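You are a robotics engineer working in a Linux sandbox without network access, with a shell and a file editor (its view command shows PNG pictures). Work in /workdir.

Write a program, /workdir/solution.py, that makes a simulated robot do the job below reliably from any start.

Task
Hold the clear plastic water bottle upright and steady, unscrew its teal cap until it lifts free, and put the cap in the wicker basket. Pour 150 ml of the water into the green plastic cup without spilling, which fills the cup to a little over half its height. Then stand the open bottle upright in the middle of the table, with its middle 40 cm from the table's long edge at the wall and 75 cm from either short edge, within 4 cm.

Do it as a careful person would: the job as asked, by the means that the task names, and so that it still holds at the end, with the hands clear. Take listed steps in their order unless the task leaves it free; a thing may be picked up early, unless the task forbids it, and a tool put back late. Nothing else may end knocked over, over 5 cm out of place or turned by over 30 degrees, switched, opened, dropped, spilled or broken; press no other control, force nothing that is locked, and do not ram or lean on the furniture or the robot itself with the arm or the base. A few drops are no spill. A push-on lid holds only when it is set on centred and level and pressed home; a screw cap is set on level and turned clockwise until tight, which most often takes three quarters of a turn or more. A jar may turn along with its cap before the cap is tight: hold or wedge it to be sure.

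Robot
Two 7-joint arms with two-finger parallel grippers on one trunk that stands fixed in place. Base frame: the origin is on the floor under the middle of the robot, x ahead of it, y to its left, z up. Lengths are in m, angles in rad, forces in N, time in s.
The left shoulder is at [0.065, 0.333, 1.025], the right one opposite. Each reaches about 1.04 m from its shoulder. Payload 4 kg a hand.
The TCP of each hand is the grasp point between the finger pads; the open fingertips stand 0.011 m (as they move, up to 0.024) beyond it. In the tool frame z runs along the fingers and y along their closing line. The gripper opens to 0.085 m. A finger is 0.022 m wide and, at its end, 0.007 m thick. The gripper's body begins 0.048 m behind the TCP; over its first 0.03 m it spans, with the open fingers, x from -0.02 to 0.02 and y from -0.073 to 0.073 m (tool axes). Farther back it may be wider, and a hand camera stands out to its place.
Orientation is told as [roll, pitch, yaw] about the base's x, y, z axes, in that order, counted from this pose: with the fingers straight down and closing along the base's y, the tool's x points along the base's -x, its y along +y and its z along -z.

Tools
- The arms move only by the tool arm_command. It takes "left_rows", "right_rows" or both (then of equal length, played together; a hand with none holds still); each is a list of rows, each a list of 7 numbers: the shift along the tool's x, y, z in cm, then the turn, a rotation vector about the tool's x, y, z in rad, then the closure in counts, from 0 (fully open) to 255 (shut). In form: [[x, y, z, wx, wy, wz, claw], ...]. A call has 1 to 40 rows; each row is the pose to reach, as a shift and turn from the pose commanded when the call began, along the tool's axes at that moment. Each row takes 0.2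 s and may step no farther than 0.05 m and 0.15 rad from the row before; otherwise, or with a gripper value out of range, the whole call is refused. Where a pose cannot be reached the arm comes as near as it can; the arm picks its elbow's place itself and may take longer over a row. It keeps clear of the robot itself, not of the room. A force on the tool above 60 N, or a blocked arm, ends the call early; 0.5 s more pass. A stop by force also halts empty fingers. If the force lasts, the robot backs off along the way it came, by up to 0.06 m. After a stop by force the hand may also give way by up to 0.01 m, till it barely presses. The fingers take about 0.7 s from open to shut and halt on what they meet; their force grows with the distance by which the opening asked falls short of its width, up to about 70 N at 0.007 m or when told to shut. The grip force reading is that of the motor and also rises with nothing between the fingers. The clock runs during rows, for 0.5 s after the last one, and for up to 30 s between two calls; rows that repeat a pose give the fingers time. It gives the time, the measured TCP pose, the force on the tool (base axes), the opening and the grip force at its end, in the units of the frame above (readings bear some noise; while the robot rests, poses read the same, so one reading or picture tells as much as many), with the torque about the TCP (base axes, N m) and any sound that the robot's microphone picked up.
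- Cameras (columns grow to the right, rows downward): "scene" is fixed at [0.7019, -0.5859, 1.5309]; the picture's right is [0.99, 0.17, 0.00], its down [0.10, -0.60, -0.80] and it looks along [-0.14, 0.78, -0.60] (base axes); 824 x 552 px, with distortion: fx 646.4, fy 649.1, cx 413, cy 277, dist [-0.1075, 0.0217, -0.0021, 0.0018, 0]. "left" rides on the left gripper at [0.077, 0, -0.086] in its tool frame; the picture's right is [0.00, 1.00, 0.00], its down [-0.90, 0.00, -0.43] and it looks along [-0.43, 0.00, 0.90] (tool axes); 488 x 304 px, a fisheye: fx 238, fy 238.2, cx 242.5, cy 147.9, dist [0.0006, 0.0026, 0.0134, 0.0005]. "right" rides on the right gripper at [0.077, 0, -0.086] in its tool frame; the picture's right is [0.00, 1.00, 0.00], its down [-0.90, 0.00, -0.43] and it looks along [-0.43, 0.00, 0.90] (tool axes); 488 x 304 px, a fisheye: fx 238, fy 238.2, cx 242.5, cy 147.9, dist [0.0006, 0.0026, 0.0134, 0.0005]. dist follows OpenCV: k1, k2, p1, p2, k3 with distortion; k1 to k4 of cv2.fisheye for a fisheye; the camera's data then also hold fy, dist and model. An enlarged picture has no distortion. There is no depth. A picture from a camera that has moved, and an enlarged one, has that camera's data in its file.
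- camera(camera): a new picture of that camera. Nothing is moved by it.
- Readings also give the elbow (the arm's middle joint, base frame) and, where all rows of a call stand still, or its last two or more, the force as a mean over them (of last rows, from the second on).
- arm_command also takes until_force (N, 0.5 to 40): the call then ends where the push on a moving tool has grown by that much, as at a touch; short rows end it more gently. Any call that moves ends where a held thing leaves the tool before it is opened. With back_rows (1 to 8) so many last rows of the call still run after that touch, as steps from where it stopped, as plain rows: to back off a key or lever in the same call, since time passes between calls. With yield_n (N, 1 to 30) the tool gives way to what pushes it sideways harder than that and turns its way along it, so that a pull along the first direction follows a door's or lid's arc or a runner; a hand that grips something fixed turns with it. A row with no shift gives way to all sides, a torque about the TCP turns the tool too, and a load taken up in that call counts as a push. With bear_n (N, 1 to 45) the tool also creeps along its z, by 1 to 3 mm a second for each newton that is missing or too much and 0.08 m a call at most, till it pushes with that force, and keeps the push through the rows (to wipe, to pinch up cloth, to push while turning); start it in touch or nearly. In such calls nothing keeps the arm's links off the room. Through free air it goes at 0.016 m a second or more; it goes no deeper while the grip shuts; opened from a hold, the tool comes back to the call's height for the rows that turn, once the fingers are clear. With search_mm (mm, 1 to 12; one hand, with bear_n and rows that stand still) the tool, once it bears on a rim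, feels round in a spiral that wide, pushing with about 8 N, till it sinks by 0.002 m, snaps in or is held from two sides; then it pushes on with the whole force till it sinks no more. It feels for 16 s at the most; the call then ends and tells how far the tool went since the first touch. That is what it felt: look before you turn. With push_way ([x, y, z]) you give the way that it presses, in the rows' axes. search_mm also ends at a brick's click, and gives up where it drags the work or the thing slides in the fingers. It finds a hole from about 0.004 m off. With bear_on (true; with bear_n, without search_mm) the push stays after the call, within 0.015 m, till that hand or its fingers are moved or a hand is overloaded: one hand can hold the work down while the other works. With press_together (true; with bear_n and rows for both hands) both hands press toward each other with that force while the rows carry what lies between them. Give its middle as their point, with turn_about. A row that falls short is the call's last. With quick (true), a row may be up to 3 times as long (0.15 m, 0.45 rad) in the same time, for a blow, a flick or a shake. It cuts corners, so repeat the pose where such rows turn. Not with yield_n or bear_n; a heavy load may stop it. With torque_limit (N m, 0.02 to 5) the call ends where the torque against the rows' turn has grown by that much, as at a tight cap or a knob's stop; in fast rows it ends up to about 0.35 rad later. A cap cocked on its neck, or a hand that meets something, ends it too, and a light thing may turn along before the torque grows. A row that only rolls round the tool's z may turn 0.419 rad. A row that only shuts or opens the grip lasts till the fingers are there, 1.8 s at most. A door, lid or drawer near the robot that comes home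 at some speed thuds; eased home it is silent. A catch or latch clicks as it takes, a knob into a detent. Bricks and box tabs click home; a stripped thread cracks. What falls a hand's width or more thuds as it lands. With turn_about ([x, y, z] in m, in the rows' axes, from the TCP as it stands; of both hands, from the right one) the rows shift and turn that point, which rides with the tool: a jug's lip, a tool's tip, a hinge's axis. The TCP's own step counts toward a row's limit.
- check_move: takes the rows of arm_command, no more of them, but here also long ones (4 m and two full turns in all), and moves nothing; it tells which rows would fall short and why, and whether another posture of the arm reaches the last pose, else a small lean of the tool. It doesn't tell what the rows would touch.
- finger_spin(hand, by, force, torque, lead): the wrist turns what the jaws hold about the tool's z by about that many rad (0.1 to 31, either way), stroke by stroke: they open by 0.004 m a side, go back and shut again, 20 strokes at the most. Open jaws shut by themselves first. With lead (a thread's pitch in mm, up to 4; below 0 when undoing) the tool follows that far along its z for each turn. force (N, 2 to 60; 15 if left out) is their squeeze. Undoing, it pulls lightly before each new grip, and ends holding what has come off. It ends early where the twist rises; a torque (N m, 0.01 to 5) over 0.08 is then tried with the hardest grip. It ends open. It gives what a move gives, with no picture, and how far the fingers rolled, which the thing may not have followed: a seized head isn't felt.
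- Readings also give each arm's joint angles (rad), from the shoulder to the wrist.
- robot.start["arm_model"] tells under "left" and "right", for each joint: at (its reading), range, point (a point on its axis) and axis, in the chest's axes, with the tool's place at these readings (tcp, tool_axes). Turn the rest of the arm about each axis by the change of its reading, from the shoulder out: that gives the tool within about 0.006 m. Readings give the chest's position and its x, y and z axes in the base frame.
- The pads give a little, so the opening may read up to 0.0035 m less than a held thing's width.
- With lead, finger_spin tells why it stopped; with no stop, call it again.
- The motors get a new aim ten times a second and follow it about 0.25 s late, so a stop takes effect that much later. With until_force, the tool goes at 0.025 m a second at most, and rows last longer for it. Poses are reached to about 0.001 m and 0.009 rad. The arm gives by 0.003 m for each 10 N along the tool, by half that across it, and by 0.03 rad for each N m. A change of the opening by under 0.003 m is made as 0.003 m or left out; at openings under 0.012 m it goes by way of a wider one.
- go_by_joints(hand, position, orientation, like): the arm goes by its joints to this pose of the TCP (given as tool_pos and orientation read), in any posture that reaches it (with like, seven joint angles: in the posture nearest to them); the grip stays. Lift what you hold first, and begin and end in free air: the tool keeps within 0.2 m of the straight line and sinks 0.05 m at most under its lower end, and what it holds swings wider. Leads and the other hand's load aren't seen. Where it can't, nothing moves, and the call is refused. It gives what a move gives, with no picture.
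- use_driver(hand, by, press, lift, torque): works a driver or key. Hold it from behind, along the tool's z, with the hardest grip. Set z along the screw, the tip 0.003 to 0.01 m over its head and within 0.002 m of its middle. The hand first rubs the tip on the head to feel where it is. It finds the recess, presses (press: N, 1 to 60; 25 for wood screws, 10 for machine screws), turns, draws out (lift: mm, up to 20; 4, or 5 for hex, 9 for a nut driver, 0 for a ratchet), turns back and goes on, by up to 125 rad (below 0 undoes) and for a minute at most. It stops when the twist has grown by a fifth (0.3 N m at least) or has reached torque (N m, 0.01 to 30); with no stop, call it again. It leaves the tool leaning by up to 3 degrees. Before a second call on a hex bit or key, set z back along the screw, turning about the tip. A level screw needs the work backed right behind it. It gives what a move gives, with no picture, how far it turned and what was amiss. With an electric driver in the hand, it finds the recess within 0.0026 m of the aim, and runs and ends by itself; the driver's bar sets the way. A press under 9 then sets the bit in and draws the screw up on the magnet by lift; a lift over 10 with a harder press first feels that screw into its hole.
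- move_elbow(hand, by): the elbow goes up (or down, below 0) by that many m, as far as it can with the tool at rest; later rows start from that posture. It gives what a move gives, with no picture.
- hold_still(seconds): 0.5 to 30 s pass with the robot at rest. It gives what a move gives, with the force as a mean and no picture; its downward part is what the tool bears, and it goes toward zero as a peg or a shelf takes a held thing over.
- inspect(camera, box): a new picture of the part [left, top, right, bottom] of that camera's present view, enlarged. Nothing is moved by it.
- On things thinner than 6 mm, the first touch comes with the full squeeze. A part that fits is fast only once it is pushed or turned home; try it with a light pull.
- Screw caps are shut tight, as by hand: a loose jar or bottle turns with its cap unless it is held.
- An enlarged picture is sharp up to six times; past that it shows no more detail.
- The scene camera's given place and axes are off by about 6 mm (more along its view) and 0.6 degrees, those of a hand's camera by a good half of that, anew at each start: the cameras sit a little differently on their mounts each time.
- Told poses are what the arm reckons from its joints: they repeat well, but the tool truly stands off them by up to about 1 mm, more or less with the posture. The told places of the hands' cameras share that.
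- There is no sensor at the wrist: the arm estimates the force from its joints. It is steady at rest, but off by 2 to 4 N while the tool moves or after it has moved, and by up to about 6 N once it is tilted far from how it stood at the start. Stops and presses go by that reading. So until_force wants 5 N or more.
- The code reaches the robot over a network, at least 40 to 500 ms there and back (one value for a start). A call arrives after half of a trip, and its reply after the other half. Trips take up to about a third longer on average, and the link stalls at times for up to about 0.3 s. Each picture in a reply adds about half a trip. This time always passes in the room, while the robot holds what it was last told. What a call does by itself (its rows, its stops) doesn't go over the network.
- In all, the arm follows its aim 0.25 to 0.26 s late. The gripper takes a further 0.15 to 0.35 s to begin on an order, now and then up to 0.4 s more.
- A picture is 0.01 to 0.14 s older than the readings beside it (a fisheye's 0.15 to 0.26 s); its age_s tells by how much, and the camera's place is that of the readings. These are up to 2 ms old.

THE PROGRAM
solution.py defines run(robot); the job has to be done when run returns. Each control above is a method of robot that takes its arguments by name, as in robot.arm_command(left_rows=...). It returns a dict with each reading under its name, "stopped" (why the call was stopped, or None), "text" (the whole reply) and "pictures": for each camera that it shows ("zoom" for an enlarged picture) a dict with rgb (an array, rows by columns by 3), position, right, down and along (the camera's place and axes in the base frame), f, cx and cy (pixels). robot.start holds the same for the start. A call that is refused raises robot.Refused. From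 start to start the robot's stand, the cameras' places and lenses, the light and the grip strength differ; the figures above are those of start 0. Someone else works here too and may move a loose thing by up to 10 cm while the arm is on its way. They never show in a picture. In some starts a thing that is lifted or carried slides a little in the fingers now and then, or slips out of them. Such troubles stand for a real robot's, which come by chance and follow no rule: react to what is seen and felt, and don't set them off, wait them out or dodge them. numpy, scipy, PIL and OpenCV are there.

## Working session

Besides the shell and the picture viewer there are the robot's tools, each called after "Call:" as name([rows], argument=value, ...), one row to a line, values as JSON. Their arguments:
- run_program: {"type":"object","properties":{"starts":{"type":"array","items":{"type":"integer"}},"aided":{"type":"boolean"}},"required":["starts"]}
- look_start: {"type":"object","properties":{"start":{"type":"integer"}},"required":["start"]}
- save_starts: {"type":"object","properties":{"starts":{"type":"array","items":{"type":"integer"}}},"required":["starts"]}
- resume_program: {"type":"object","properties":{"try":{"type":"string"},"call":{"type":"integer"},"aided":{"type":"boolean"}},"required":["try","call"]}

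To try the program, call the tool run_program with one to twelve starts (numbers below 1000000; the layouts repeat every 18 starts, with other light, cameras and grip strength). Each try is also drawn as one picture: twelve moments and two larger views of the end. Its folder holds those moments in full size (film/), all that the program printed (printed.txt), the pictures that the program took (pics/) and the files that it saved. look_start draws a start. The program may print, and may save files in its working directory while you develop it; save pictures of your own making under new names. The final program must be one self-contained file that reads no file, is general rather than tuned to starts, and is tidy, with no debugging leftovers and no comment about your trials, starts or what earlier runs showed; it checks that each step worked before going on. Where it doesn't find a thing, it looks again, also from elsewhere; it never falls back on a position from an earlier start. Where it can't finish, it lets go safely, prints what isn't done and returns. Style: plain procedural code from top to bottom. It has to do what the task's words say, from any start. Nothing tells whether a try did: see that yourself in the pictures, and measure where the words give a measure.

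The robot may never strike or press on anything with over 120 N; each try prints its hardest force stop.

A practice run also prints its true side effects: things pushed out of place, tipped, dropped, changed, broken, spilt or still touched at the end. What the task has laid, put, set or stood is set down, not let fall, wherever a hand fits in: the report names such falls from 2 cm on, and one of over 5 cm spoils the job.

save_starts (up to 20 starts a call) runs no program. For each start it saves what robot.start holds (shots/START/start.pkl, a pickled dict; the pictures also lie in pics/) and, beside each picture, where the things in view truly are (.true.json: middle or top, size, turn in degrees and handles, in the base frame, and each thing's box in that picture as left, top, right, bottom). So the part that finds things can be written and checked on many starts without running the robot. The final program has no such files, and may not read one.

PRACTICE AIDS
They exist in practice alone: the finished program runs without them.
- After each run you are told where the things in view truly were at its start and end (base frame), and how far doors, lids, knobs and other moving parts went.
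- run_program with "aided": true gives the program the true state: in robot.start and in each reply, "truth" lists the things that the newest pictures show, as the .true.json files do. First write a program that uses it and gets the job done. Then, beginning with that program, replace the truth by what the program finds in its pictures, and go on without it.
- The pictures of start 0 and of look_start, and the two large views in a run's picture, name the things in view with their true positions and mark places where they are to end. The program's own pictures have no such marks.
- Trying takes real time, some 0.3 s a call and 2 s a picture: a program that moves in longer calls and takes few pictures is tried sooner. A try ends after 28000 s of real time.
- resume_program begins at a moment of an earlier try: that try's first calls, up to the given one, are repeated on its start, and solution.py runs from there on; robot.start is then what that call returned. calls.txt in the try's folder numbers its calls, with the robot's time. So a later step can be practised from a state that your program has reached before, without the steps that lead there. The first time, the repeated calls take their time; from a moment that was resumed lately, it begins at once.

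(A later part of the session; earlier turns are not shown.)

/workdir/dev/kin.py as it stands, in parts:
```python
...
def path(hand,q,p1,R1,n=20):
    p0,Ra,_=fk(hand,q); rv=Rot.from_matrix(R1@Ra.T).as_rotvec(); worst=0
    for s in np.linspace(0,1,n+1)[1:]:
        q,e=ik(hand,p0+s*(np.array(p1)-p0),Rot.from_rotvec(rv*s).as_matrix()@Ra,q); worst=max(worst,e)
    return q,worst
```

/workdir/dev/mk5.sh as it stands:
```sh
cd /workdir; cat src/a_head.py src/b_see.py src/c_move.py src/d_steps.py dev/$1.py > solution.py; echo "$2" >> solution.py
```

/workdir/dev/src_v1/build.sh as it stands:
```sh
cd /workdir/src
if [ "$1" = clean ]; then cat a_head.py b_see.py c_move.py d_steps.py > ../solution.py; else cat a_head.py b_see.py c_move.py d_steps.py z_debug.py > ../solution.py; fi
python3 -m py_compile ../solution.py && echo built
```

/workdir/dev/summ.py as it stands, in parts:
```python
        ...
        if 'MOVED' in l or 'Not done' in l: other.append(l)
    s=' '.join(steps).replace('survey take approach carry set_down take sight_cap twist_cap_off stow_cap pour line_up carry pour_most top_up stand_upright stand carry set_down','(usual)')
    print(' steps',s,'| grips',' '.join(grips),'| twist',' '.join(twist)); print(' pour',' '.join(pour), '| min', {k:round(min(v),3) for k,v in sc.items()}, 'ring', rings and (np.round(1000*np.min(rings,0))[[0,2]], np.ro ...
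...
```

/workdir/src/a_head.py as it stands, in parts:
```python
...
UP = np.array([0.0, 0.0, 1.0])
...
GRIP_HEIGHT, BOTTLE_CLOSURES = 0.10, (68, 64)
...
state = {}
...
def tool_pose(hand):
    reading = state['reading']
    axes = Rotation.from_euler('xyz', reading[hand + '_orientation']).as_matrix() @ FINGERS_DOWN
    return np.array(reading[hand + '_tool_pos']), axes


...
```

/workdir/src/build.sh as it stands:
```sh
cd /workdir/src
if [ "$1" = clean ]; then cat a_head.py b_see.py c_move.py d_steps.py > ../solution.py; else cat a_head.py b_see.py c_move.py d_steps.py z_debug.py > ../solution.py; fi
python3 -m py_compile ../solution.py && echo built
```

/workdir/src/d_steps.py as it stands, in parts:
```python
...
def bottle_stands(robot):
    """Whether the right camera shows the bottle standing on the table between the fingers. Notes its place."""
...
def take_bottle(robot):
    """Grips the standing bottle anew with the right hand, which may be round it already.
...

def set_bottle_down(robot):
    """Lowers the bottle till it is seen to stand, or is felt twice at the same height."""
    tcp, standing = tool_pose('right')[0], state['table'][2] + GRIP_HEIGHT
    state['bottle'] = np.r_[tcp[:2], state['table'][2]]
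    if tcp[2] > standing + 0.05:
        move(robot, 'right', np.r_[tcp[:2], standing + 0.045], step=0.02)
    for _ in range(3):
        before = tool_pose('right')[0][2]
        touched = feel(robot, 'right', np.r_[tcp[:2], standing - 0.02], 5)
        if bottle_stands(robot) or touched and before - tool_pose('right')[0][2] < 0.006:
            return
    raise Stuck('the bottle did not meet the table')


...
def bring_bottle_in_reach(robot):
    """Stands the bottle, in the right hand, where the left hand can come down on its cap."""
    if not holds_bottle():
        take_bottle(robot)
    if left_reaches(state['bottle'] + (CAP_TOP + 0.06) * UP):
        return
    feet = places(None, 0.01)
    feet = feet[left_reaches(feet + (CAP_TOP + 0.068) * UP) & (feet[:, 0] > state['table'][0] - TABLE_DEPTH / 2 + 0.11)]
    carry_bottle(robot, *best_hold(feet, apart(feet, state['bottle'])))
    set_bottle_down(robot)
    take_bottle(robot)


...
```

View /workdir/runs/064_start56/film.png

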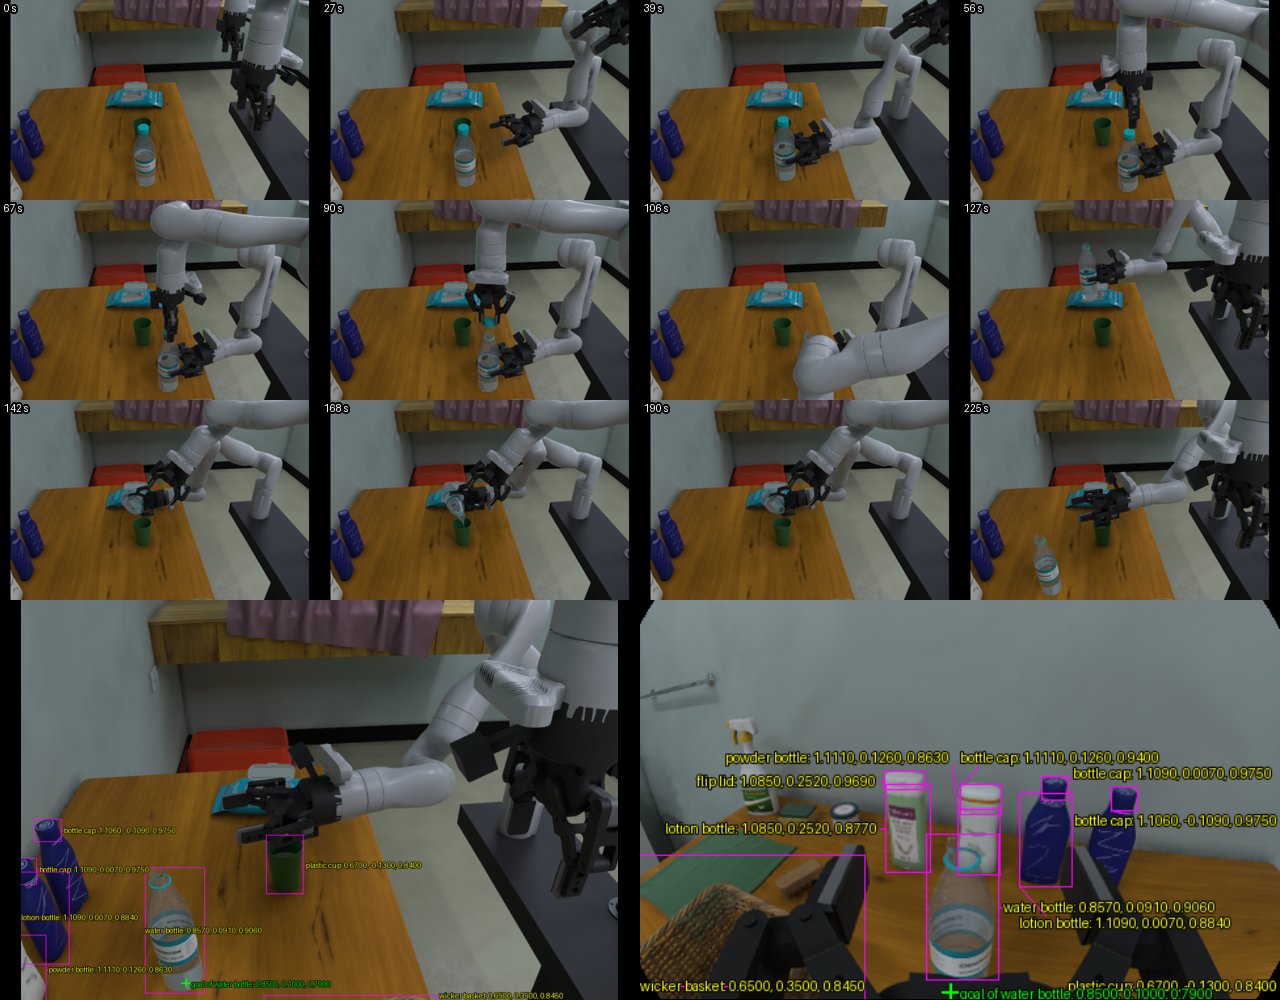

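```bash
cd /workdir; ls runs/064_start56 runs/064_start56/film; ls runs/064_start56/pics | grep png | tr '\n' ' '; cat runs/064_start56/calls.txt | cut -c1-110 | sed -n 50,80p
```

```text
runs/064_start56:
calls.txt
film
film.png
pics
printed.txt
solution.py

runs/064_start56/film:
00_0s.png
01_27s.png
02_39s.png
03_56s.png
04_67s.png
05_90s.png
06_106s.png
07_127s.png
08_142s.png
09_168s.png
10_190s.png
11_225s.png
000_left.png 000_right.png 000_scene.png 001_left.png 002_right.png 005_left.png 013_left.png 014_right.png 016_left.png 017_right.png 021_right.png 030_right.png 032_right.png 040_left.png 041_zoom.png 045_left.png 046_zoom.png 057_right.png 065_left.png 073_left.png 082_left.png 083_zoom.png 089_zoom.png 091_zoom.png 093_zoom.png 095_zoom.png 097_zoom.png 099_zoom.png 102_zoom.png 104_zoom.png 106_zoom.png 108_zoom.png 110_zoom.png 112_zoom.png 115_zoom.png 117_zoom.png 119_zoom.png 121_zoom.png 123_zoom.png 125_zoom.png 127_zoom.png 130_zoom.png 132_zoom.png 134_zoom.png 137_zoom.png 142_zoom.png 156_right.png 159_right.png 50 96.5 s arm_command
51 96.8 s camera
52 105.8 s arm_command
53 108.9 s arm_command
54 110.5 s arm_command
55 112.5 s arm_command
56 114.2 s arm_command
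57 114.5 s camera
58 116.3 s arm_command
59 118.6 s arm_command
60 121.5 s arm_command
61 126.8 s arm_command
62 130.5 s arm_command
63 132.0 s arm_command
64 132.2 s camera
65 132.5 s inspect
66 134.8 s arm_command
67 140.3 s arm_command
68 142.4 s arm_command
69 142.7 s inspect
70 144.5 s arm_command
71 144.7 s inspect
72 145.8 s arm_command
73 146.0 s inspect
74 147.2 s arm_command
75 147.4 s inspect
76 148.4 s arm_command
77 148.7 s inspect
78 149.7 s arm_command
79 149.9 s inspect
80 151.0 s arm_command
```

```bash
cd /workdir; cat > dev/chk.py <<'E'
import sys,glob,os,json
import numpy as np
from PIL import Image, ImageDraw
runs=sorted(glob.glob(f'runs/{sys.argv[1]}_start*'))
tiles=[]
for d in runs:
    P=sorted(glob.glob(d+'/pics/*.png'))
    lefts=[p for p in P if p.endswith('_left.png')]
    zs=[p for p in P if p.endswith('_zoom.png')]
    a=Image.open(lefts[-2]).convert('RGB').resize((366,228)); b=Image.open(zs[-1]).convert('RGB').resize((228,228))
    t=Image.new('RGB',(594,228)); t.paste(a,(0,0)); t.paste(b,(366,0)); ImageDraw.Draw(t).text((4,4),os.path.basename(d),fill=(255,255,0)); tiles.append(t)
W=3
im=Image.new('RGB',(594*W,228*((len(tiles)+W-1)//W)))
for i,t in enumerate(tiles): im.paste(t,(594*(i%W),228*(i//W)))
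os.makedirs('pics',exist_ok=True); im.save('pics/chk.png')
E
python3 dev/chk.py 064
```

```text
(no output)
```

View /workdir/pics/chk.png

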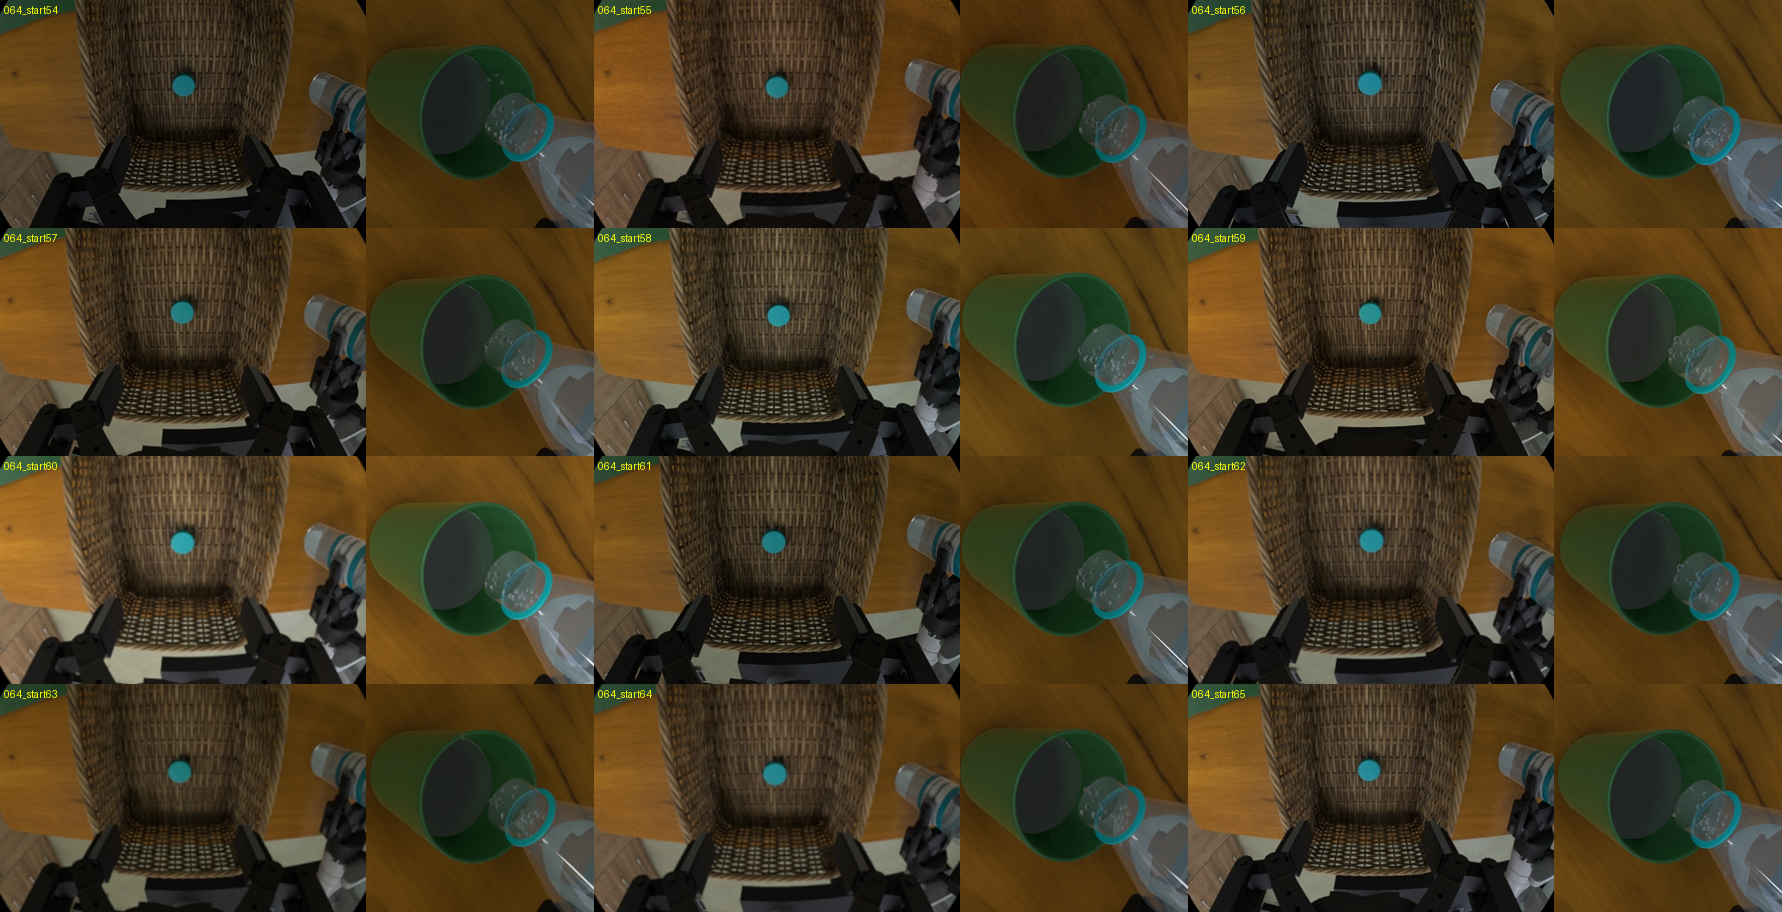

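```bash
cd /workdir; cp solution.py dev/solution_064.py; cp -r src dev/src_064; for d in runs/061_start0 runs/061_start1 runs/061_start2 runs/061_start5 runs/063_start0; do echo == $d; awk '/>> set_bottle_down/{c++} c==1{print} />> sight_cap/{if(c==1) exit}' $d/log.txt | sed 's/q=\[[^]]*\]//; s/cap=.*\]//' | cut -c1-230; done
```

```text
== runs/061_start0
>> set_bottle_down
  #28 49.3 arm r n=17 p=[0.6138, 0.1513, 0.8899] c=64 w=0.0637 g=7.1 F=[-0.4, 4.4, -2.8] Mz=-0.71  B=[0.616, 0.152, 0.907] tilt=0 yaw=-90.0 inR=[17. -0.  2.]   stopped in row 14 (right hand): the force on the tool changed by as mu
  #29 fit_label -> (array([0.6158, 0.1515, 0.7893]), np.float32(0.052572977)) cpu=0.04
>> take_bottle
  #30 51.2 arm r n=2 p=[0.6139, 0.1512, 0.8899] c=0 w=0.0851 g=0.1 F=[-0.07, 3.47, -1.61] Mz=-0.66  B=[0.616, 0.152, 0.906] tilt=0 yaw=-90.0 inR=[16. -0.  2.]   
  #31 fit_label -> (array([0.6149, 0.1515, 0.7897]), np.float32(0.07459432)) cpu=0.04
  #32 52.4 arm r n=1 p=[0.6149, 0.1517, 0.8902] c=0 w=0.0851 g=0.0 F=[1.3, 2.6, -1.1] Mz=-0.56  B=[0.616, 0.152, 0.906] tilt=0 yaw=-90.0 inR=[16. -0.  1.]   
  #33 53.9 arm r n=2 p=[0.615, 0.1515, 0.8901] c=68 w=0.0637 g=6.9 F=[1.02, 2.84, -1.96] Mz=-0.7  B=[0.616, 0.152, 0.907] tilt=0 yaw=-90.0 inR=[17. -0.  1.]   
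  #34 55.0 arm r n=2 p=[0.6149, 0.1515, 0.8901] c=64 w=0.0637 g=6.8 F=[1.15, 3.08, -2.1] Mz=-0.7  B=[0.616, 0.152, 0.907] tilt=0 yaw=-90.0 inR=[17. -0.  1.]   
>> sight_cap
== runs/061_start1
>> set_bottle_down
  #28 50.7 arm r n=17 p=[0.5897, 0.0898, 0.8891] c=64 w=0.0636 g=6.9 F=[2.4, 2.3, 3.4] Mz=0.21  B=[0.592, 0.09, 0.906] tilt=0 yaw=-89.0 inR=[17.  0.  2.]   stopped in row 13 (right hand): the force on the tool changed by as much a
  #29 fit_label -> (array([0.5917, 0.0906, 0.7887]), np.float32(0.06555306)) cpu=0.03
>> take_bottle
  #30 52.6 arm r n=2 p=[0.5897, 0.0898, 0.8891] c=0 w=0.0851 g=0.1 F=[2.63, 2.54, 4.1] Mz=0.19  B=[0.592, 0.09, 0.906] tilt=0 yaw=-89.0 inR=[17.  0.  2.]   
  #31 fit_label -> (array([0.5908, 0.0904, 0.7892]), np.float32(0.080933735)) cpu=0.04
  #32 53.9 arm r n=1 p=[0.5907, 0.0894, 0.8891] c=0 w=0.0851 g=0.1 F=[3.4, 4.1, 0.2] Mz=-0.04  B=[0.592, 0.09, 0.906] tilt=0 yaw=-89.0 inR=[17. -0.  1.]   
  #33 55.4 arm r n=2 p=[0.5906, 0.0896, 0.8893] c=68 w=0.0636 g=6.2 F=[3.17, 4.16, 0.64] Mz=-0.06  B=[0.592, 0.09, 0.906] tilt=0 yaw=-90.0 inR=[17.  0.  1.]   
  #34 56.5 arm r n=2 p=[0.5906, 0.0896, 0.8893] c=64 w=0.0636 g=7.3 F=[2.89, 4.42, 1.11] Mz=-0.03  B=[0.592, 0.09, 0.906] tilt=0 yaw=-90.0 inR=[17.  0.  1.]   
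>> sight_cap
== runs/061_start2
>> set_bottle_down
  #30 46.9 arm r n=17 p=[0.5985, 0.1065, 0.8901] c=64 w=0.0632 g=7.3 F=[-1.7, -4.7, 0.7] Mz=0.56  B=[0.599, 0.107, 0.907] tilt=0 yaw=-90.0 inR=[17. -0.  1.]   stopped in row 13 (right hand): the force on the tool changed by as muc
  #31 fit_label -> (array([0.5994, 0.1064, 0.7887]), np.float32(0.049348462)) cpu=0.03
>> take_bottle
  #32 48.6 arm r n=2 p=[0.5979, 0.1069, 0.8904] c=0 w=0.0853 g=0.0 F=[-1.04, -4.37, 0.44] Mz=0.48  B=[0.599, 0.107, 0.906] tilt=0 yaw=-91.0 inR=[16.  0.  1.]   
  #33 fit_label -> (array([0.5971, 0.1064, 0.7901]), np.float32(0.067165546)) cpu=0.03
  #34 49.5 arm r n=1 p=[0.5968, 0.1066, 0.8878] c=0 w=0.0853 g=0.1 F=[-1.5, -4.8, 0.8] Mz=0.56  B=[0.599, 0.107, 0.906] tilt=0 yaw=-91.0 inR=[18.  0.  2.]   
  #35 50.9 arm r n=2 p=[0.5969, 0.1059, 0.8882] c=68 w=0.0632 g=8.1 F=[-1.32, -4.3, 0.84] Mz=0.59  B=[0.599, 0.107, 0.907] tilt=0 yaw=-91.0 inR=[19. -1.  2.]   
  #36 51.9 arm r n=2 p=[0.5969, 0.1059, 0.8882] c=64 w=0.0632 g=7.5 F=[-1.42, -4.14, 0.89] Mz=0.59  B=[0.599, 0.107, 0.907] tilt=0 yaw=-91.0 inR=[19. -1.  2.]   
>> sight_cap
== runs/061_start5
>> set_bottle_down
  #30 47.1 arm r n=17 p=[0.5948, 0.1018, 0.8895] c=64 w=0.0632 g=7.5 F=[-4.4, 2.3, -0.1] Mz=-0.58  B=[0.597, 0.102, 0.907] tilt=0 yaw=-91.0 inR=[17.  0.  2.]   stopped in row 14 (right hand): the force on the tool changed by as mu
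  #31 fit_label -> (array([0.596 , 0.1018, 0.7898]), np.float32(0.050933864)) cpu=0.03
>> take_bottle
  #32 48.6 arm r n=2 p=[0.5948, 0.1018, 0.8897] c=0 w=0.0853 g=0.0 F=[-4.26, 2.69, -0.1] Mz=-0.65  B=[0.597, 0.102, 0.906] tilt=0 yaw=-91.0 inR=[16.  0.  2.]   
  #33 fit_label -> (array([0.5946, 0.1017, 0.7898]), np.float32(0.07348843)) cpu=0.03
  #34 49.5 arm r n=1 p=[0.5948, 0.1018, 0.8896] c=0 w=0.0853 g=0.1 F=[-4.2, 2.9, -0.1] Mz=-0.64  B=[0.597, 0.102, 0.906] tilt=0 yaw=-91.0 inR=[16.  0.  2.]   
  #35 50.9 arm r n=2 p=[0.5948, 0.1018, 0.8897] c=68 w=0.0632 g=7.6 F=[-4.48, 2.67, 0.17] Mz=-0.62  B=[0.597, 0.102, 0.906] tilt=0 yaw=-91.0 inR=[16.  0.  2.]   
  #36 51.8 arm r n=2 p=[0.5948, 0.1018, 0.8897] c=64 w=0.0632 g=7.0 F=[-4.68, 2.64, 0.27] Mz=-0.59  B=[0.597, 0.102, 0.906] tilt=0 yaw=-91.0 inR=[16.  0.  2.]   
>> sight_cap
== runs/063_start0
```

```bash
cd /workdir; for d in runs/063_start11 runs/063_start6; do echo == $d; grep -n -B4 -A3 -i "crack" $d/log.txt | sed 's/q=\[[^]]*\]//' | cut -c1-260 | head -20; done
```

```text
== runs/063_start11
51-  #31 69.5 arm r n=2 p=[0.5603, 0.0544, 0.8898] c=0 w=0.0849 g=0.0 F=[0.8, 2.1, -3.5] Mz=-0.49  B=[0.62, 0.07, 0.906] tilt=0 yaw=-90.0 inR=[16.  0. 62.] cap=[0.62, 0.07, 1.018]  
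52-  #32 71.3 arm r n=6 p=[0.6178, 0.0699, 0.8889] c=0 w=0.0849 g=0.0 F=[-0.6, 0.6, -2.0] Mz=-0.25  B=[0.62, 0.07, 0.906] tilt=0 yaw=-90.0 inR=[17.  0.  2.] cap=[0.62, 0.07, 1.018]  
53-  #33 fit_label -> (array([0.6177, 0.0699, 0.7903]), np.float32(0.06388499)) cpu=0.04
54-  #34 72.2 arm r n=1 p=[0.6177, 0.07, 0.8892] c=0 w=0.0849 g=0.1 F=[-0.5, 0.7, -2.2] Mz=-0.25  B=[0.62, 0.07, 0.906] tilt=0 yaw=-90.0 inR=[17.  1.  2.] cap=[0.62, 0.07, 1.018]  
55:  #35 74.5 arm r n=2 p=[0.6179, 0.0701, 0.8896] c=68 w=0.0627 g=0.1 F=[-0.08, 0.33, -1.83] Mz=-0.2  B=[0.621, 0.071, 0.906] tilt=0 yaw=-89.0 inR=[16. -0.  3.] cap=[0.621, 0.071, 1.018] ['heard: crack'] stopped in row 2 (right hand): the held thing left the 
56-  #36 75.5 arm r n=2 p=[0.6179, 0.0701, 0.8894] c=64 w=0.0627 g=0.1 F=[1.03, 0.79, -1.81] Mz=-0.26  B=[0.621, 0.071, 0.906] tilt=0 yaw=-89.0 inR=[17. -0.  3.] cap=[0.621, 0.071, 1.018]  
57-  #37 76.5 arm l n=2 p=[0.4197, 0.2002, 1.3261] c=0 w=0.0852 g=0.0 F=[2.28, -0.57, -0.52] Mz=0.47  B=[0.621, 0.071, 0.906] tilt=0 yaw=-89.0 inR=[17. -0.  3.] cap=[0.621, 0.071, 1.018]  
58->> take_bottle
== runs/063_start6
64->> take_bottle
65-  #42 87.7 arm r n=2 p=[0.6135, 0.1431, 0.8892] c=0 w=0.0848 g=0.0 F=[0.24, 1.36, 0.7] Mz=0.02  B=[0.616, 0.142, 0.906] tilt=0 yaw=-61.0 inR=[17.  2.  2.] cap=[0.616, 0.142, 1.018]  
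66-  #43 fit_label -> (array([0.6145, 0.1413, 0.7895]), np.float32(0.07432084)) cpu=0.05
67-  #44 88.5 arm r n=1 p=[0.6149, 0.141, 0.8895] c=0 w=0.0848 g=0.0 F=[0.6, 1.0, 2.0] Mz=0.01  B=[0.616, 0.142, 0.906] tilt=0 yaw=-61.0 inR=[16. -1.  1.] cap=[0.616, 0.142, 1.018]  
68:  #45 90.0 arm r n=2 p=[0.6146, 0.1414, 0.8899] c=68 w=0.0567 g=26.3 F=[0.75, 1.55, 2.58] Mz=0.11  B=[0.618, 0.142, 0.907] tilt=0 yaw=-61.0 inR=[17.  0.  3.] cap=[0.618, 0.142, 1.019] ['heard: crack'] 
69-  #46 91.0 arm r n=2 p=[0.6144, 0.1411, 0.889] c=64 w=0.0637 g=0.0 F=[0.96, 1.15, 2.06] Mz=0.01  B=[0.617, 0.142, 0.906] tilt=0 yaw=-61.0 inR=[17. -0.  3.] cap=[0.617, 0.142, 1.018]  
70-  #47 91.9 arm l n=2 p=[0.4201, 0.1998, 1.3267] c=0 w=0.0853 g=0.1 F=[0.01, -3.32, -1.97] Mz=0.39  B=[0.617, 0.142, 0.906] tilt=0 yaw=-61.0 inR=[17. -0.  3.] cap=[0.617, 0.142, 1.018]  
71->> take_bottle
```

```bash
cd /workdir; python3 - <<'E'
p='src/d_steps.py'; s=open(p).read()
old='''    """Stands the bottle, in the right hand, where the left hand can come down on its cap."""
'''
new='''    """Stands the bottle, in the right hand, where the left hand can come down on its cap. Regrips it if it slid."""
'''
assert old in s; s=s.replace(old,new)
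old='''    set_bottle_down(robot)
    take_bottle(robot)
'''
new='''    set_bottle_down(robot)
    if not bottle_stands(robot) or np.linalg.norm(state['bottle'] + GRIP_HEIGHT * UP - tool_pose('right')[0]) > 0.004:
        take_bottle(robot)
'''
assert s.count(old)==1; s=s.replace(old,new)
open(p,'w').write(s)
E
sh src/build.sh
```

```text
built
```

Call:
run_program(starts=[0,1,2,3,4,5,6,7,8,9,10,11], aided=true)

```text
start 0: the program ran to its end; ended at 216 s after 129 calls; force stops 0; side effects: none; picture: runs/065_start0/film.png
truly, at the start (base frame, m): water bottle middle [0.67, 0.12, 0.906], turned -90.0 degrees; plastic cup middle [0.67, -0.08, 0.84], turned -90.0 degrees; wooden table top [0.85, 0.15, 0.79], turned -90.0 degrees; bottle cap middle [0.67, 0.12, 1.018], turned -90.0 degrees
truly, at the end (base frame, m): water bottle middle [0.844, 0.152, 0.906], turned -89.0 degrees; plastic cup middle [0.67, -0.08, 0.84], turned -90.0 degrees; wooden table top [0.85, 0.15, 0.79], turned -90.0 degrees; wicker basket middle [0.65, 0.4, 0.845], turned 0.0 degrees; bottle cap middle [1.109, 0.057, 0.975], turned -88.0 degrees; bottle cap middle [0.609, 0.391, 0.806], turned 101.0 degrees; bottle cap middle [1.111, 0.176, 0.94], turned -87.0 degrees; flip lid middle [1.085, 0.302, 0.969], turned to -0.0 degrees (shut 0.0, open 150.0); bottle cap middle [1.106, -0.059, 0.975], turned -102.0 degrees; lotion bottle middle [1.109, 0.057, 0.884], turned -88.0 degrees
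truly, parts that move: wipes lid turns from 0 (shut) to 172 (open) degrees: 163.2 at the start, 163.2 to 163.2 on the way, 163.2 at the end; flip lid turns from 0 (shut) to 150 (open) degrees: -0 at the start, -0 to -0 on the way, -0 at the end
The cup holds about 154 ml.
END {'table': array([0.8428, 0.151 , 0.7896]), 'bottle': array([0.844 , 0.1535, 0.7896]), 'cup': array([ 0.6698, -0.0814,  0.7896])}

start 1: the program ran to its end; ended at 216 s after 129 calls; force stops 0; side effects: none; picture: runs/065_start1/film.png
truly, at the start (base frame, m): water bottle middle [0.62, 0.07, 0.906], turned -90.0 degrees; plastic cup middle [0.62, -0.13, 0.84], turned -90.0 degrees; wooden table top [0.8, 0.1, 0.79], turned -90.0 degrees; bottle cap middle [0.62, 0.07, 1.018], turned -90.0 degrees; wicker basket middle [0.6, 0.35, 0.845], turned 0.0 degrees
truly, at the end (base frame, m): water bottle middle [0.792, 0.11, 0.906], turned -89.0 degrees; plastic cup middle [0.62, -0.13, 0.84], turned -90.0 degrees; wooden table top [0.8, 0.1, 0.79], turned -90.0 degrees; wicker basket middle [0.6, 0.35, 0.845], turned 0.0 degrees; bottle cap middle [0.557, 0.349, 0.806], turned 90.0 degrees; bottle cap middle [1.059, 0.007, 0.975], turned -88.0 degrees; bottle cap middle [1.061, 0.126, 0.94], turned -87.0 degrees; flip lid middle [1.035, 0.252, 0.969], turned to -0.0 degrees (shut 0.0, open 150.0); bottle cap middle [1.056, -0.109, 0.975], turned -102.0 degrees; lotion bottle middle [1.035, 0.252, 0.877], turned -90.0 degrees; lotion bottle middle [1.059, 0.007, 0.884], turned -88.0 degrees
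truly, parts that move: wipes lid turns from 0 (shut) to 172 (open) degrees: 163.2 at the start, 163.2 to 163.2 on the way, 163.2 at the end; flip lid turns from 0 (shut) to 150 (open) degrees: -0 at the start, -0 to -0 on the way, -0 at the end
The cup holds about 151 ml.
END {'table': array([0.7906, 0.1097, 0.7887]), 'bottle': array([0.7891, 0.1098, 0.7887]), 'cup': array([ 0.6187, -0.1316,  0.7887])}

start 2: the program ran to its end; ended at 198 s after 135 calls; force stops 0; side effects: none; picture: runs/065_start2/film.png
truly, at the start (base frame, m): water bottle middle [0.67, 0.07, 0.906], turned -90.0 degrees; plastic cup middle [0.67, -0.13, 0.84], turned -90.0 degrees; wooden table top [0.85, 0.1, 0.79], turned -90.0 degrees; bottle cap middle [0.67, 0.07, 1.018], turned -90.0 degrees; wicker basket middle [0.65, 0.35, 0.845], turned 0.0 degrees
truly, at the end (base frame, m): water bottle middle [0.847, 0.097, 0.906], turned -87.0 degrees; plastic cup middle [0.67, -0.13, 0.84], turned -90.0 degrees; wooden table top [0.85, 0.1, 0.79], turned -90.0 degrees; wicker basket middle [0.65, 0.35, 0.845], turned 0.0 degrees; bottle cap middle [1.109, 0.007, 0.975], turned -88.0 degrees; bottle cap middle [0.614, 0.345, 0.806], turned 91.0 degrees; bottle cap middle [1.111, 0.126, 0.94], turned -87.0 degrees; flip lid middle [1.085, 0.252, 0.969], turned to -0.0 degrees (shut 0.0, open 150.0); bottle cap middle [1.106, -0.109, 0.975], turned -102.0 degrees; lotion bottle middle [1.109, 0.007, 0.884], turned -88.0 degrees; lotion bottle middle [1.085, 0.252, 0.877], turned -90.0 degrees
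truly, parts that move: wipes lid turns from 0 (shut) to 172 (open) degrees: 163.2 at the start, 163.2 to 163.2 on the way, 163.2 at the end; flip lid turns from 0 (shut) to 150 (open) degrees: -0 at the start, -0 to -0 on the way, -0 at the end
The cup holds about 153 ml.
END {'table': array([0.8478, 0.0962, 0.7888]), 'bottle': array([0.8466, 0.0988, 0.7888]), 'cup': array([ 0.6712, -0.1288,  0.7888])}

start 3: the program ran to its end; ended at 214 s after 127 calls; force stops 0; side effects: none; picture: runs/065_start3/film.png
truly, at the start (base frame, m): water bottle middle [0.67, 0.12, 0.906], turned -90.0 degrees; plastic cup middle [0.67, -0.08, 0.84], turned -90.0 degrees; wooden table top [0.85, 0.15, 0.79], turned -90.0 degrees; bottle cap middle [0.67, 0.12, 1.018], turned -90.0 degrees
truly, at the end (base frame, m): water bottle middle [0.846, 0.164, 0.906], turned -89.0 degrees; plastic cup middle [0.67, -0.08, 0.84], turned -90.0 degrees; wooden table top [0.85, 0.15, 0.79], turned -90.0 degrees; wicker basket middle [0.65, 0.4, 0.845], turned 0.0 degrees; bottle cap middle [1.109, 0.057, 0.975], turned -88.0 degrees; bottle cap middle [0.606, 0.406, 0.806], turned 99.0 degrees; flip lid middle [1.085, 0.302, 0.969], turned to -0.0 degrees (shut 0.0, open 150.0); bottle cap middle [1.111, 0.176, 0.94], turned -87.0 degrees; bottle cap middle [1.106, -0.059, 0.975], turned -102.0 degrees; lotion bottle middle [1.085, 0.302, 0.877], turned -90.0 degrees; lotion bottle middle [1.109, 0.057, 0.884], turned -88.0 degrees
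truly, parts that move: wipes lid turns from 0 (shut) to 172 (open) degrees: 163.2 at the start, 163.2 to 163.2 on the way, 163.2 at the end; flip lid turns from 0 (shut) to 150 (open) degrees: -0 at the start, -0 to -0 on the way, -0 at the end
The cup holds about 146 ml.
END {'table': array([0.8431, 0.164 , 0.789 ]), 'bottle': array([0.8434, 0.1649, 0.789 ]), 'cup': array([ 0.6691, -0.0805,  0.789 ])}

start 4: the program ran to its end; ended at 196 s after 133 calls; force stops 0; side effects: none; picture: runs/065_start4/film.png
truly, at the start (base frame, m): water bottle middle [0.62, 0.07, 0.906], turned -90.0 degrees; plastic cup middle [0.62, -0.13, 0.84], turned -90.0 degrees; wooden table top [0.8, 0.1, 0.79], turned -90.0 degrees; bottle cap middle [0.62, 0.07, 1.018], turned -90.0 degrees; wicker basket middle [0.6, 0.35, 0.845], turned 0.0 degrees
truly, at the end (base frame, m): water bottle middle [0.804, 0.094, 0.906], turned -89.0 degrees; plastic cup middle [0.62, -0.13, 0.84], turned -90.0 degrees; wooden table top [0.8, 0.1, 0.79], turned -90.0 degrees; bottle cap middle [1.059, 0.007, 0.975], turned -88.0 degrees; wicker basket middle [0.6, 0.35, 0.845], turned 0.0 degrees; bottle cap middle [1.061, 0.126, 0.94], turned -87.0 degrees; flip lid middle [1.035, 0.252, 0.969], turned to -0.0 degrees (shut 0.0, open 150.0); bottle cap middle [0.566, 0.343, 0.806], turned 91.0 degrees; bottle cap middle [1.056, -0.109, 0.975], turned -102.0 degrees; lotion bottle middle [1.059, 0.007, 0.884], turned -88.0 degrees; lotion bottle middle [1.035, 0.252, 0.877], turned -90.0 degrees; powder bottle middle [1.061, 0.126, 0.863], turned -87.0 degrees
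truly, parts that move: wipes lid turns from 0 (shut) to 172 (open) degrees: 163.2 at the start, 163.2 to 163.2 on the way, 163.2 at the end; flip lid turns from 0 (shut) to 150 (open) degrees: -0 at the start, -0 to -0 on the way, -0 at the end
The cup holds about 151 ml.
END {'table': array([0.8014, 0.0928, 0.7895]), 'bottle': array([0.801 , 0.0954, 0.7895]), 'cup': array([ 0.6214, -0.131 ,  0.7895])}

start 5: the program ran to its end; ended at 200 s after 135 calls; force stops 0; side effects: none; picture: runs/065_start5/film.png
truly, at the start (base frame, m): water bottle middle [0.67, 0.07, 0.906], turned -90.0 degrees; plastic cup middle [0.67, -0.13, 0.84], turned -90.0 degrees; wooden table top [0.85, 0.1, 0.79], turned -90.0 degrees; bottle cap middle [0.67, 0.07, 1.018], turned -90.0 degrees
truly, at the end (base frame, m): water bottle middle [0.849, 0.101, 0.906], turned -88.0 degrees; plastic cup middle [0.67, -0.13, 0.84], turned -90.0 degrees; wooden table top [0.85, 0.1, 0.79], turned -90.0 degrees; wicker basket middle [0.65, 0.35, 0.845], turned 0.0 degrees; bottle cap middle [1.109, 0.007, 0.975], turned -88.0 degrees; bottle cap middle [1.111, 0.126, 0.94], turned -87.0 degrees; bottle cap middle [0.612, 0.35, 0.806], turned 90.0 degrees; flip lid middle [1.085, 0.252, 0.969], turned to -0.0 degrees (shut 0.0, open 150.0); bottle cap middle [1.106, -0.109, 0.975], turned -102.0 degrees; lotion bottle middle [1.109, 0.007, 0.884], turned -88.0 degrees; lotion bottle middle [1.085, 0.252, 0.877], turned -90.0 degrees
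truly, parts that move: wipes lid turns from 0 (shut) to 172 (open) degrees: 163.2 at the start, 163.2 to 163.2 on the way, 163.2 at the end; flip lid turns from 0 (shut) to 150 (open) degrees: -0 at the start, -0 to -0 on the way, -0 at the end
The cup holds about 150 ml.
END {'table': array([0.8452, 0.1014, 0.7901]), 'bottle': array([0.8512, 0.1025, 0.7901]), 'cup': array([ 0.6699, -0.1308,  0.7901])}

start 6: the program ran to its end; ended at 190 s after 133 calls; force stops 0; side effects: none; picture: runs/065_start6/film.png
truly, at the start (base frame, m): water bottle middle [0.67, 0.12, 0.906], turned -90.0 degrees; plastic cup middle [0.67, -0.08, 0.84], turned -90.0 degrees; wooden table top [0.85, 0.15, 0.79], turned -90.0 degrees; bottle cap middle [0.67, 0.12, 1.018], turned -90.0 degrees
truly, at the end (base frame, m): water bottle middle [0.844, 0.164, 0.906], turned -88.0 degrees; plastic cup middle [0.67, -0.08, 0.84], turned -90.0 degrees; wooden table top [0.85, 0.15, 0.79], turned -90.0 degrees; wicker basket middle [0.65, 0.4, 0.845], turned 0.0 degrees; bottle cap middle [1.109, 0.057, 0.975], turned -88.0 degrees; bottle cap middle [0.609, 0.404, 0.806], turned 89.0 degrees; flip lid middle [1.085, 0.302, 0.969], turned to -0.0 degrees (shut 0.0, open 150.0); bottle cap middle [1.111, 0.176, 0.94], turned -87.0 degrees; bottle cap middle [1.106, -0.059, 0.975], turned -102.0 degrees; lotion bottle middle [1.085, 0.302, 0.877], turned -90.0 degrees; lotion bottle middle [1.109, 0.057, 0.884], turned -88.0 degrees
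truly, parts that move: wipes lid turns from 0 (shut) to 172 (open) degrees: 163.2 at the start, 163.2 to 163.2 on the way, 163.2 at the end; flip lid turns from 0 (shut) to 150 (open) degrees: -0 at the start, -0 to -0 on the way, -0 at the end
The cup holds about 147 ml.
END {'table': array([0.8429, 0.1635, 0.789 ]), 'bottle': array([0.8415, 0.1641, 0.789 ]), 'cup': array([ 0.6684, -0.0801,  0.789 ])}

start 7: the program ran to its end; ended at 208 s after 133 calls; force stops 0; side effects: none; picture: runs/065_start7/film.png
truly, at the start (base frame, m): water bottle middle [0.62, 0.07, 0.906], turned -90.0 degrees; plastic cup middle [0.62, -0.13, 0.84], turned -90.0 degrees; wooden table top [0.8, 0.1, 0.79], turned -90.0 degrees; bottle cap middle [0.62, 0.07, 1.018], turned -90.0 degrees
truly, at the end (base frame, m): water bottle middle [0.794, 0.097, 0.906], turned -89.0 degrees; plastic cup middle [0.62, -0.13, 0.84], turned -90.0 degrees; wooden table top [0.8, 0.1, 0.79], turned -90.0 degrees; wicker basket middle [0.6, 0.35, 0.845], turned 0.0 degrees; bottle cap middle [1.059, 0.007, 0.975], turned -88.0 degrees; bottle cap middle [0.558, 0.345, 0.806], turned 91.0 degrees; bottle cap middle [1.061, 0.126, 0.94], turned -87.0 degrees; flip lid middle [1.035, 0.252, 0.969], turned to -0.0 degrees (shut 0.0, open 150.0); bottle cap middle [1.056, -0.109, 0.975], turned -102.0 degrees; lotion bottle middle [1.059, 0.007, 0.884], turned -88.0 degrees
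truly, parts that move: wipes lid turns from 0 (shut) to 172 (open) degrees: 163.2 at the start, 163.2 to 163.2 on the way, 163.2 at the end; flip lid turns from 0 (shut) to 150 (open) degrees: -0 at the start, -0 to -0 on the way, -0 at the end
The cup holds about 149 ml.
END {'table': array([0.7928, 0.0966, 0.7891]), 'bottle': array([0.7927, 0.0995, 0.7891]), 'cup': array([ 0.6203, -0.131 ,  0.7891])}

start 8: the program ran to its end; ended at 243 s after 125 calls; force stops 0; side effects: none; picture: runs/065_start8/film.png
truly, at the start (base frame, m): water bottle middle [0.67, 0.07, 0.906], turned -90.0 degrees; plastic cup middle [0.67, -0.13, 0.84], turned -90.0 degrees; wooden table top [0.85, 0.1, 0.79], turned -90.0 degrees; bottle cap middle [0.67, 0.07, 1.018], turned -90.0 degrees; wicker basket middle [0.65, 0.35, 0.845], turned 0.0 degrees
truly, at the end (base frame, m): water bottle middle [0.839, 0.099, 0.906], turned -88.0 degrees; plastic cup middle [0.67, -0.13, 0.84], turned -90.0 degrees; wooden table top [0.85, 0.1, 0.79], turned -90.0 degrees; wicker basket middle [0.65, 0.35, 0.845], turned 0.0 degrees; bottle cap middle [1.109, 0.007, 0.975], turned -88.0 degrees; bottle cap middle [0.604, 0.348, 0.806], turned 90.0 degrees; bottle cap middle [1.111, 0.126, 0.94], turned -87.0 degrees; flip lid middle [1.085, 0.252, 0.969], turned to -0.0 degrees (shut 0.0, open 150.0); bottle cap middle [1.106, -0.109, 0.975], turned -102.0 degrees
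truly, parts that move: wipes lid turns from 0 (shut) to 172 (open) degrees: 163.2 at the start, 163.2 to 163.2 on the way, 163.2 at the end; flip lid turns from 0 (shut) to 150 (open) degrees: -0 at the start, -0 to -0 on the way, -0 at the end
The cup holds about 154 ml.
END {'table': array([0.8386, 0.0978, 0.7885]), 'bottle': array([0.8374, 0.0994, 0.7885]), 'cup': array([ 0.6677, -0.1334,  0.7885])}

start 9: the program ran to its end; ended at 229 s after 127 calls; force stops 0; side effects: none; picture: runs/065_start9/film.png
truly, at the start (base frame, m): water bottle middle [0.62, 0.07, 0.906], turned -90.0 degrees; plastic cup middle [0.62, -0.13, 0.84], turned -90.0 degrees; wooden table top [0.8, 0.1, 0.79], turned -90.0 degrees; bottle cap middle [0.62, 0.07, 1.018], turned -90.0 degrees; wicker basket middle [0.6, 0.35, 0.845], turned 0.0 degrees
truly, at the end (base frame, m): water bottle middle [0.799, 0.102, 0.906], turned -89.0 degrees; plastic cup middle [0.62, -0.13, 0.84], turned -90.0 degrees; wooden table top [0.8, 0.1, 0.79], turned -90.0 degrees; wicker basket middle [0.6, 0.35, 0.845], turned 0.0 degrees; bottle cap middle [1.059, 0.007, 0.975], turned -88.0 degrees; bottle cap middle [1.061, 0.126, 0.94], turned -87.0 degrees; bottle cap middle [0.562, 0.352, 0.806], turned 90.0 degrees; flip lid middle [1.035, 0.252, 0.969], turned to -0.0 degrees (shut 0.0, open 150.0); bottle cap middle [1.056, -0.109, 0.975], turned -102.0 degrees; lotion bottle middle [1.059, 0.007, 0.884], turned -88.0 degrees; lotion bottle middle [1.035, 0.252, 0.877], turned -90.0 degrees
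truly, parts that move: wipes lid turns from 0 (shut) to 172 (open) degrees: 163.2 at the start, 163.2 to 163.2 on the way, 163.2 at the end; flip lid turns from 0 (shut) to 150 (open) degrees: -0 at the start, -0 to -0 on the way, -0 at the end
The cup holds about 151 ml.
END {'table': array([0.797 , 0.1016, 0.7889]), 'bottle': array([0.7968, 0.1033, 0.7889]), 'cup': array([ 0.619 , -0.1309,  0.7889])}

start 10: the program ran to its end; ended at 215 s after 129 calls; force stops 0; side effects: none; picture: runs/065_start10/film.png
truly, at the start (base frame, m): water bottle middle [0.67, 0.07, 0.906], turned -90.0 degrees; plastic cup middle [0.67, -0.13, 0.84], turned -90.0 degrees; wooden table top [0.85, 0.1, 0.79], turned -90.0 degrees; bottle cap middle [0.67, 0.07, 1.018], turned -90.0 degrees
truly, at the end (base frame, m): water bottle middle [0.848, 0.104, 0.906], turned -89.0 degrees; plastic cup middle [0.67, -0.13, 0.84], turned -90.0 degrees; wooden table top [0.85, 0.1, 0.79], turned -90.0 degrees; wicker basket middle [0.65, 0.35, 0.845], turned 0.0 degrees; bottle cap middle [1.109, 0.007, 0.975], turned -88.0 degrees; bottle cap middle [0.612, 0.344, 0.806], turned 90.0 degrees; bottle cap middle [1.111, 0.126, 0.94], turned -87.0 degrees; flip lid middle [1.085, 0.252, 0.969], turned to -0.0 degrees (shut 0.0, open 150.0); bottle cap middle [1.106, -0.109, 0.975], turned -102.0 degrees; lotion bottle middle [1.109, 0.007, 0.884], turned -88.0 degrees; lotion bottle middle [1.085, 0.252, 0.877], turned -90.0 degrees
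truly, parts that move: wipes lid turns from 0 (shut) to 172 (open) degrees: 163.2 at the start, 163.2 to 163.2 on the way, 163.2 at the end; flip lid turns from 0 (shut) to 150 (open) degrees: -0 at the start, -0 to -0 on the way, -0 at the end
The cup holds about 147 ml.
END {'table': array([0.8472, 0.1049, 0.7885]), 'bottle': array([0.8467, 0.1056, 0.7885]), 'cup': array([ 0.6696, -0.1316,  0.7885])}

start 11: the program ran to its end; ended at 201 s after 135 calls; force stops 0; side effects: none; picture: runs/065_start11/film.png
truly, at the start (base frame, m): water bottle middle [0.62, 0.07, 0.906], turned -90.0 degrees; plastic cup middle [0.62, -0.13, 0.84], turned -90.0 degrees; wooden table top [0.8, 0.1, 0.79], turned -90.0 degrees; bottle cap middle [0.62, 0.07, 1.018], turned -90.0 degrees; wicker basket middle [0.6, 0.35, 0.845], turned 0.0 degrees
truly, at the end (base frame, m): water bottle middle [0.799, 0.112, 0.906], turned -89.0 degrees; plastic cup middle [0.62, -0.13, 0.84], turned -90.0 degrees; wooden table top [0.8, 0.1, 0.79], turned -90.0 degrees; wicker basket middle [0.6, 0.35, 0.845], turned 0.0 degrees; bottle cap middle [1.059, 0.007, 0.975], turned -88.0 degrees; bottle cap middle [0.563, 0.349, 0.806], turned 90.0 degrees; bottle cap middle [1.061, 0.126, 0.94], turned -87.0 degrees; flip lid middle [1.035, 0.252, 0.969], turned to -0.0 degrees (shut 0.0, open 150.0); bottle cap middle [1.056, -0.109, 0.975], turned -102.0 degrees; lotion bottle middle [1.035, 0.252, 0.877], turned -90.0 degrees; lotion bottle middle [1.059, 0.007, 0.884], turned -88.0 degrees
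truly, parts that move: wipes lid turns from 0 (shut) to 172 (open) degrees: 163.2 at the start, 163.2 to 163.2 on the way, 163.2 at the end; flip lid turns from 0 (shut) to 150 (open) degrees: -0 at the start, -0 to -0 on the way, -0 at the end
The cup holds about 148 ml.
END {'table': array([0.7969, 0.1102, 0.7886]), 'bottle': array([0.7988, 0.1144, 0.7886]), 'cup': array([ 0.6189, -0.1291,  0.7886])}
```

```bash
cd /workdir; python3 dev/summ.py runs/065_start* | grep -v "^ pour" | sed 's/survey take approach carry set_down/S/; s/sight_cap twist_cap_off stow_cap pour line_up carry pour_most top_up stand_upright stand carry set_down/usual/' | cut -c1-220; for d in runs/065_start*; do awk '/>> twist_cap_off/{c=1} />> stow_cap/{exit} c==1{print}' $d/log.txt | grep -o "tilt=[0-9]* yaw=[-0-9.]*" | tr '\n' ' ' | sed 's/tilt=//g; s/yaw=//g'; echo; done
```

```text
== runs/065_start0
 steps S usual | grips 68:63.7/7.1 64:63.7/7.1 | twist 1.0355/2.65 1.0364/39.8 1.038/5.5 1.0567/1.7
== runs/065_start1
 steps S usual | grips 68:63.6/6.6 64:63.6/6.8 | twist 1.0344/-0.26 1.0349/39.9 1.0374/6.4 1.0527/-2.2
== runs/065_start10
 steps S usual | grips 68:63.5/7.2 64:63.5/6.7 | twist 1.0349/1.36 1.0357/40.6 1.0378/5.3 1.0544/-1.0
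== runs/065_start11
 steps S usual | grips 68:63.6/6.1 64:63.6/6.8 | twist 1.0345/-0.84 1.0353/39.6 1.0375/5.9 1.0531/-2.5
== runs/065_start2
 steps S usual | grips 68:63.2/7.9 64:63.2/7.5 | twist 1.0354/-0.6 1.0358/40.9 1.0385/3.4 1.0552/-2.7
== runs/065_start3
 steps S usual | grips 68:63.6/6.8 64:63.6/6.7 | twist 1.0352/1.23 1.036/38.7 1.0382/4.9 1.0546/-0.7
== runs/065_start4
 steps S usual | grips 68:63.7/7.8 64:63.7/7.2 | twist 1.0362/1.23 1.0371/40.1 1.0394/4.1 1.0542/-3.3
== runs/065_start5
 steps S usual | grips 68:63.2/7.6 64:63.2/8.3 | twist 1.0365/-0.98 1.037/40.1 1.0393/7.7 1.0544/-1.9
== runs/065_start6
 steps S usual | grips 68:63.7/6.7 64:63.7/7.3 | twist 1.0344/-0.04 1.0351/39.9 1.0374/4.6 1.0533/-4.2
== runs/065_start7
 steps S usual | grips 68:63.7/7.6 64:63.7/7.3 | twist 1.0346/-0.22 1.0356/39.4 1.038/6.4 1.0531/-1.9
== runs/065_start8
 steps S usual | grips 68:63.6/6.4 64:63.6/6.6 | twist 1.035/-0.45 1.0354/38.1 1.0376/5.2 1.0532/-3.4
== runs/065_start9
 steps S usual | grips 68:63.6/6.8 64:63.6/7.6 | twist 1.0344/0.26 1.0352/41.0 1.0373/4.1 1.0534/-1.2
0 -90.0 0 -90.0 0 -90.0 0 -90.0 0 -88.0 0 -88.0 0 -88.0 
0 -90.0 0 -90.0 0 -90.0 0 -90.0 0 -88.0 0 -89.0 0 -89.0 
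0 -90.0 0 -90.0 0 -90.0 0 -90.0 0 -87.0 0 -88.0 0 -88.0 
0 -90.0 0 -90.0 0 -90.0 0 -90.0 0 -88.0 0 -88.0 0 -88.0 
0 -90.0 0 -90.0 0 -90.0 0 -90.0 0 -86.0 0 -86.0 0 -86.0 
0 -90.0 0 -90.0 0 -90.0 0 -89.0 0 -88.0 0 -89.0 0 -89.0 
0 -89.0 0 -89.0 0 -89.0 0 -89.0 0 -87.0 0 -88.0 0 -88.0 
0 -90.0 0 -90.0 0 -90.0 0 -90.0 0 -87.0 0 -87.0 0 -87.0 
0 -91.0 0 -91.0 0 -91.0 0 -91.0 0 -87.0 0 -87.0 0 -87.0 
0 -90.0 0 -90.0 0 -90.0 0 -90.0 0 -88.0 0 -88.0 0 -88.0 
0 -90.0 0 -90.0 0 -90.0 0 -90.0 0 -87.0 0 -88.0 0 -88.0 
0 -89.0 0 -89.0 0 -89.0 0 -89.0 0 -88.0 0 -88.0 0 -88.0 
```

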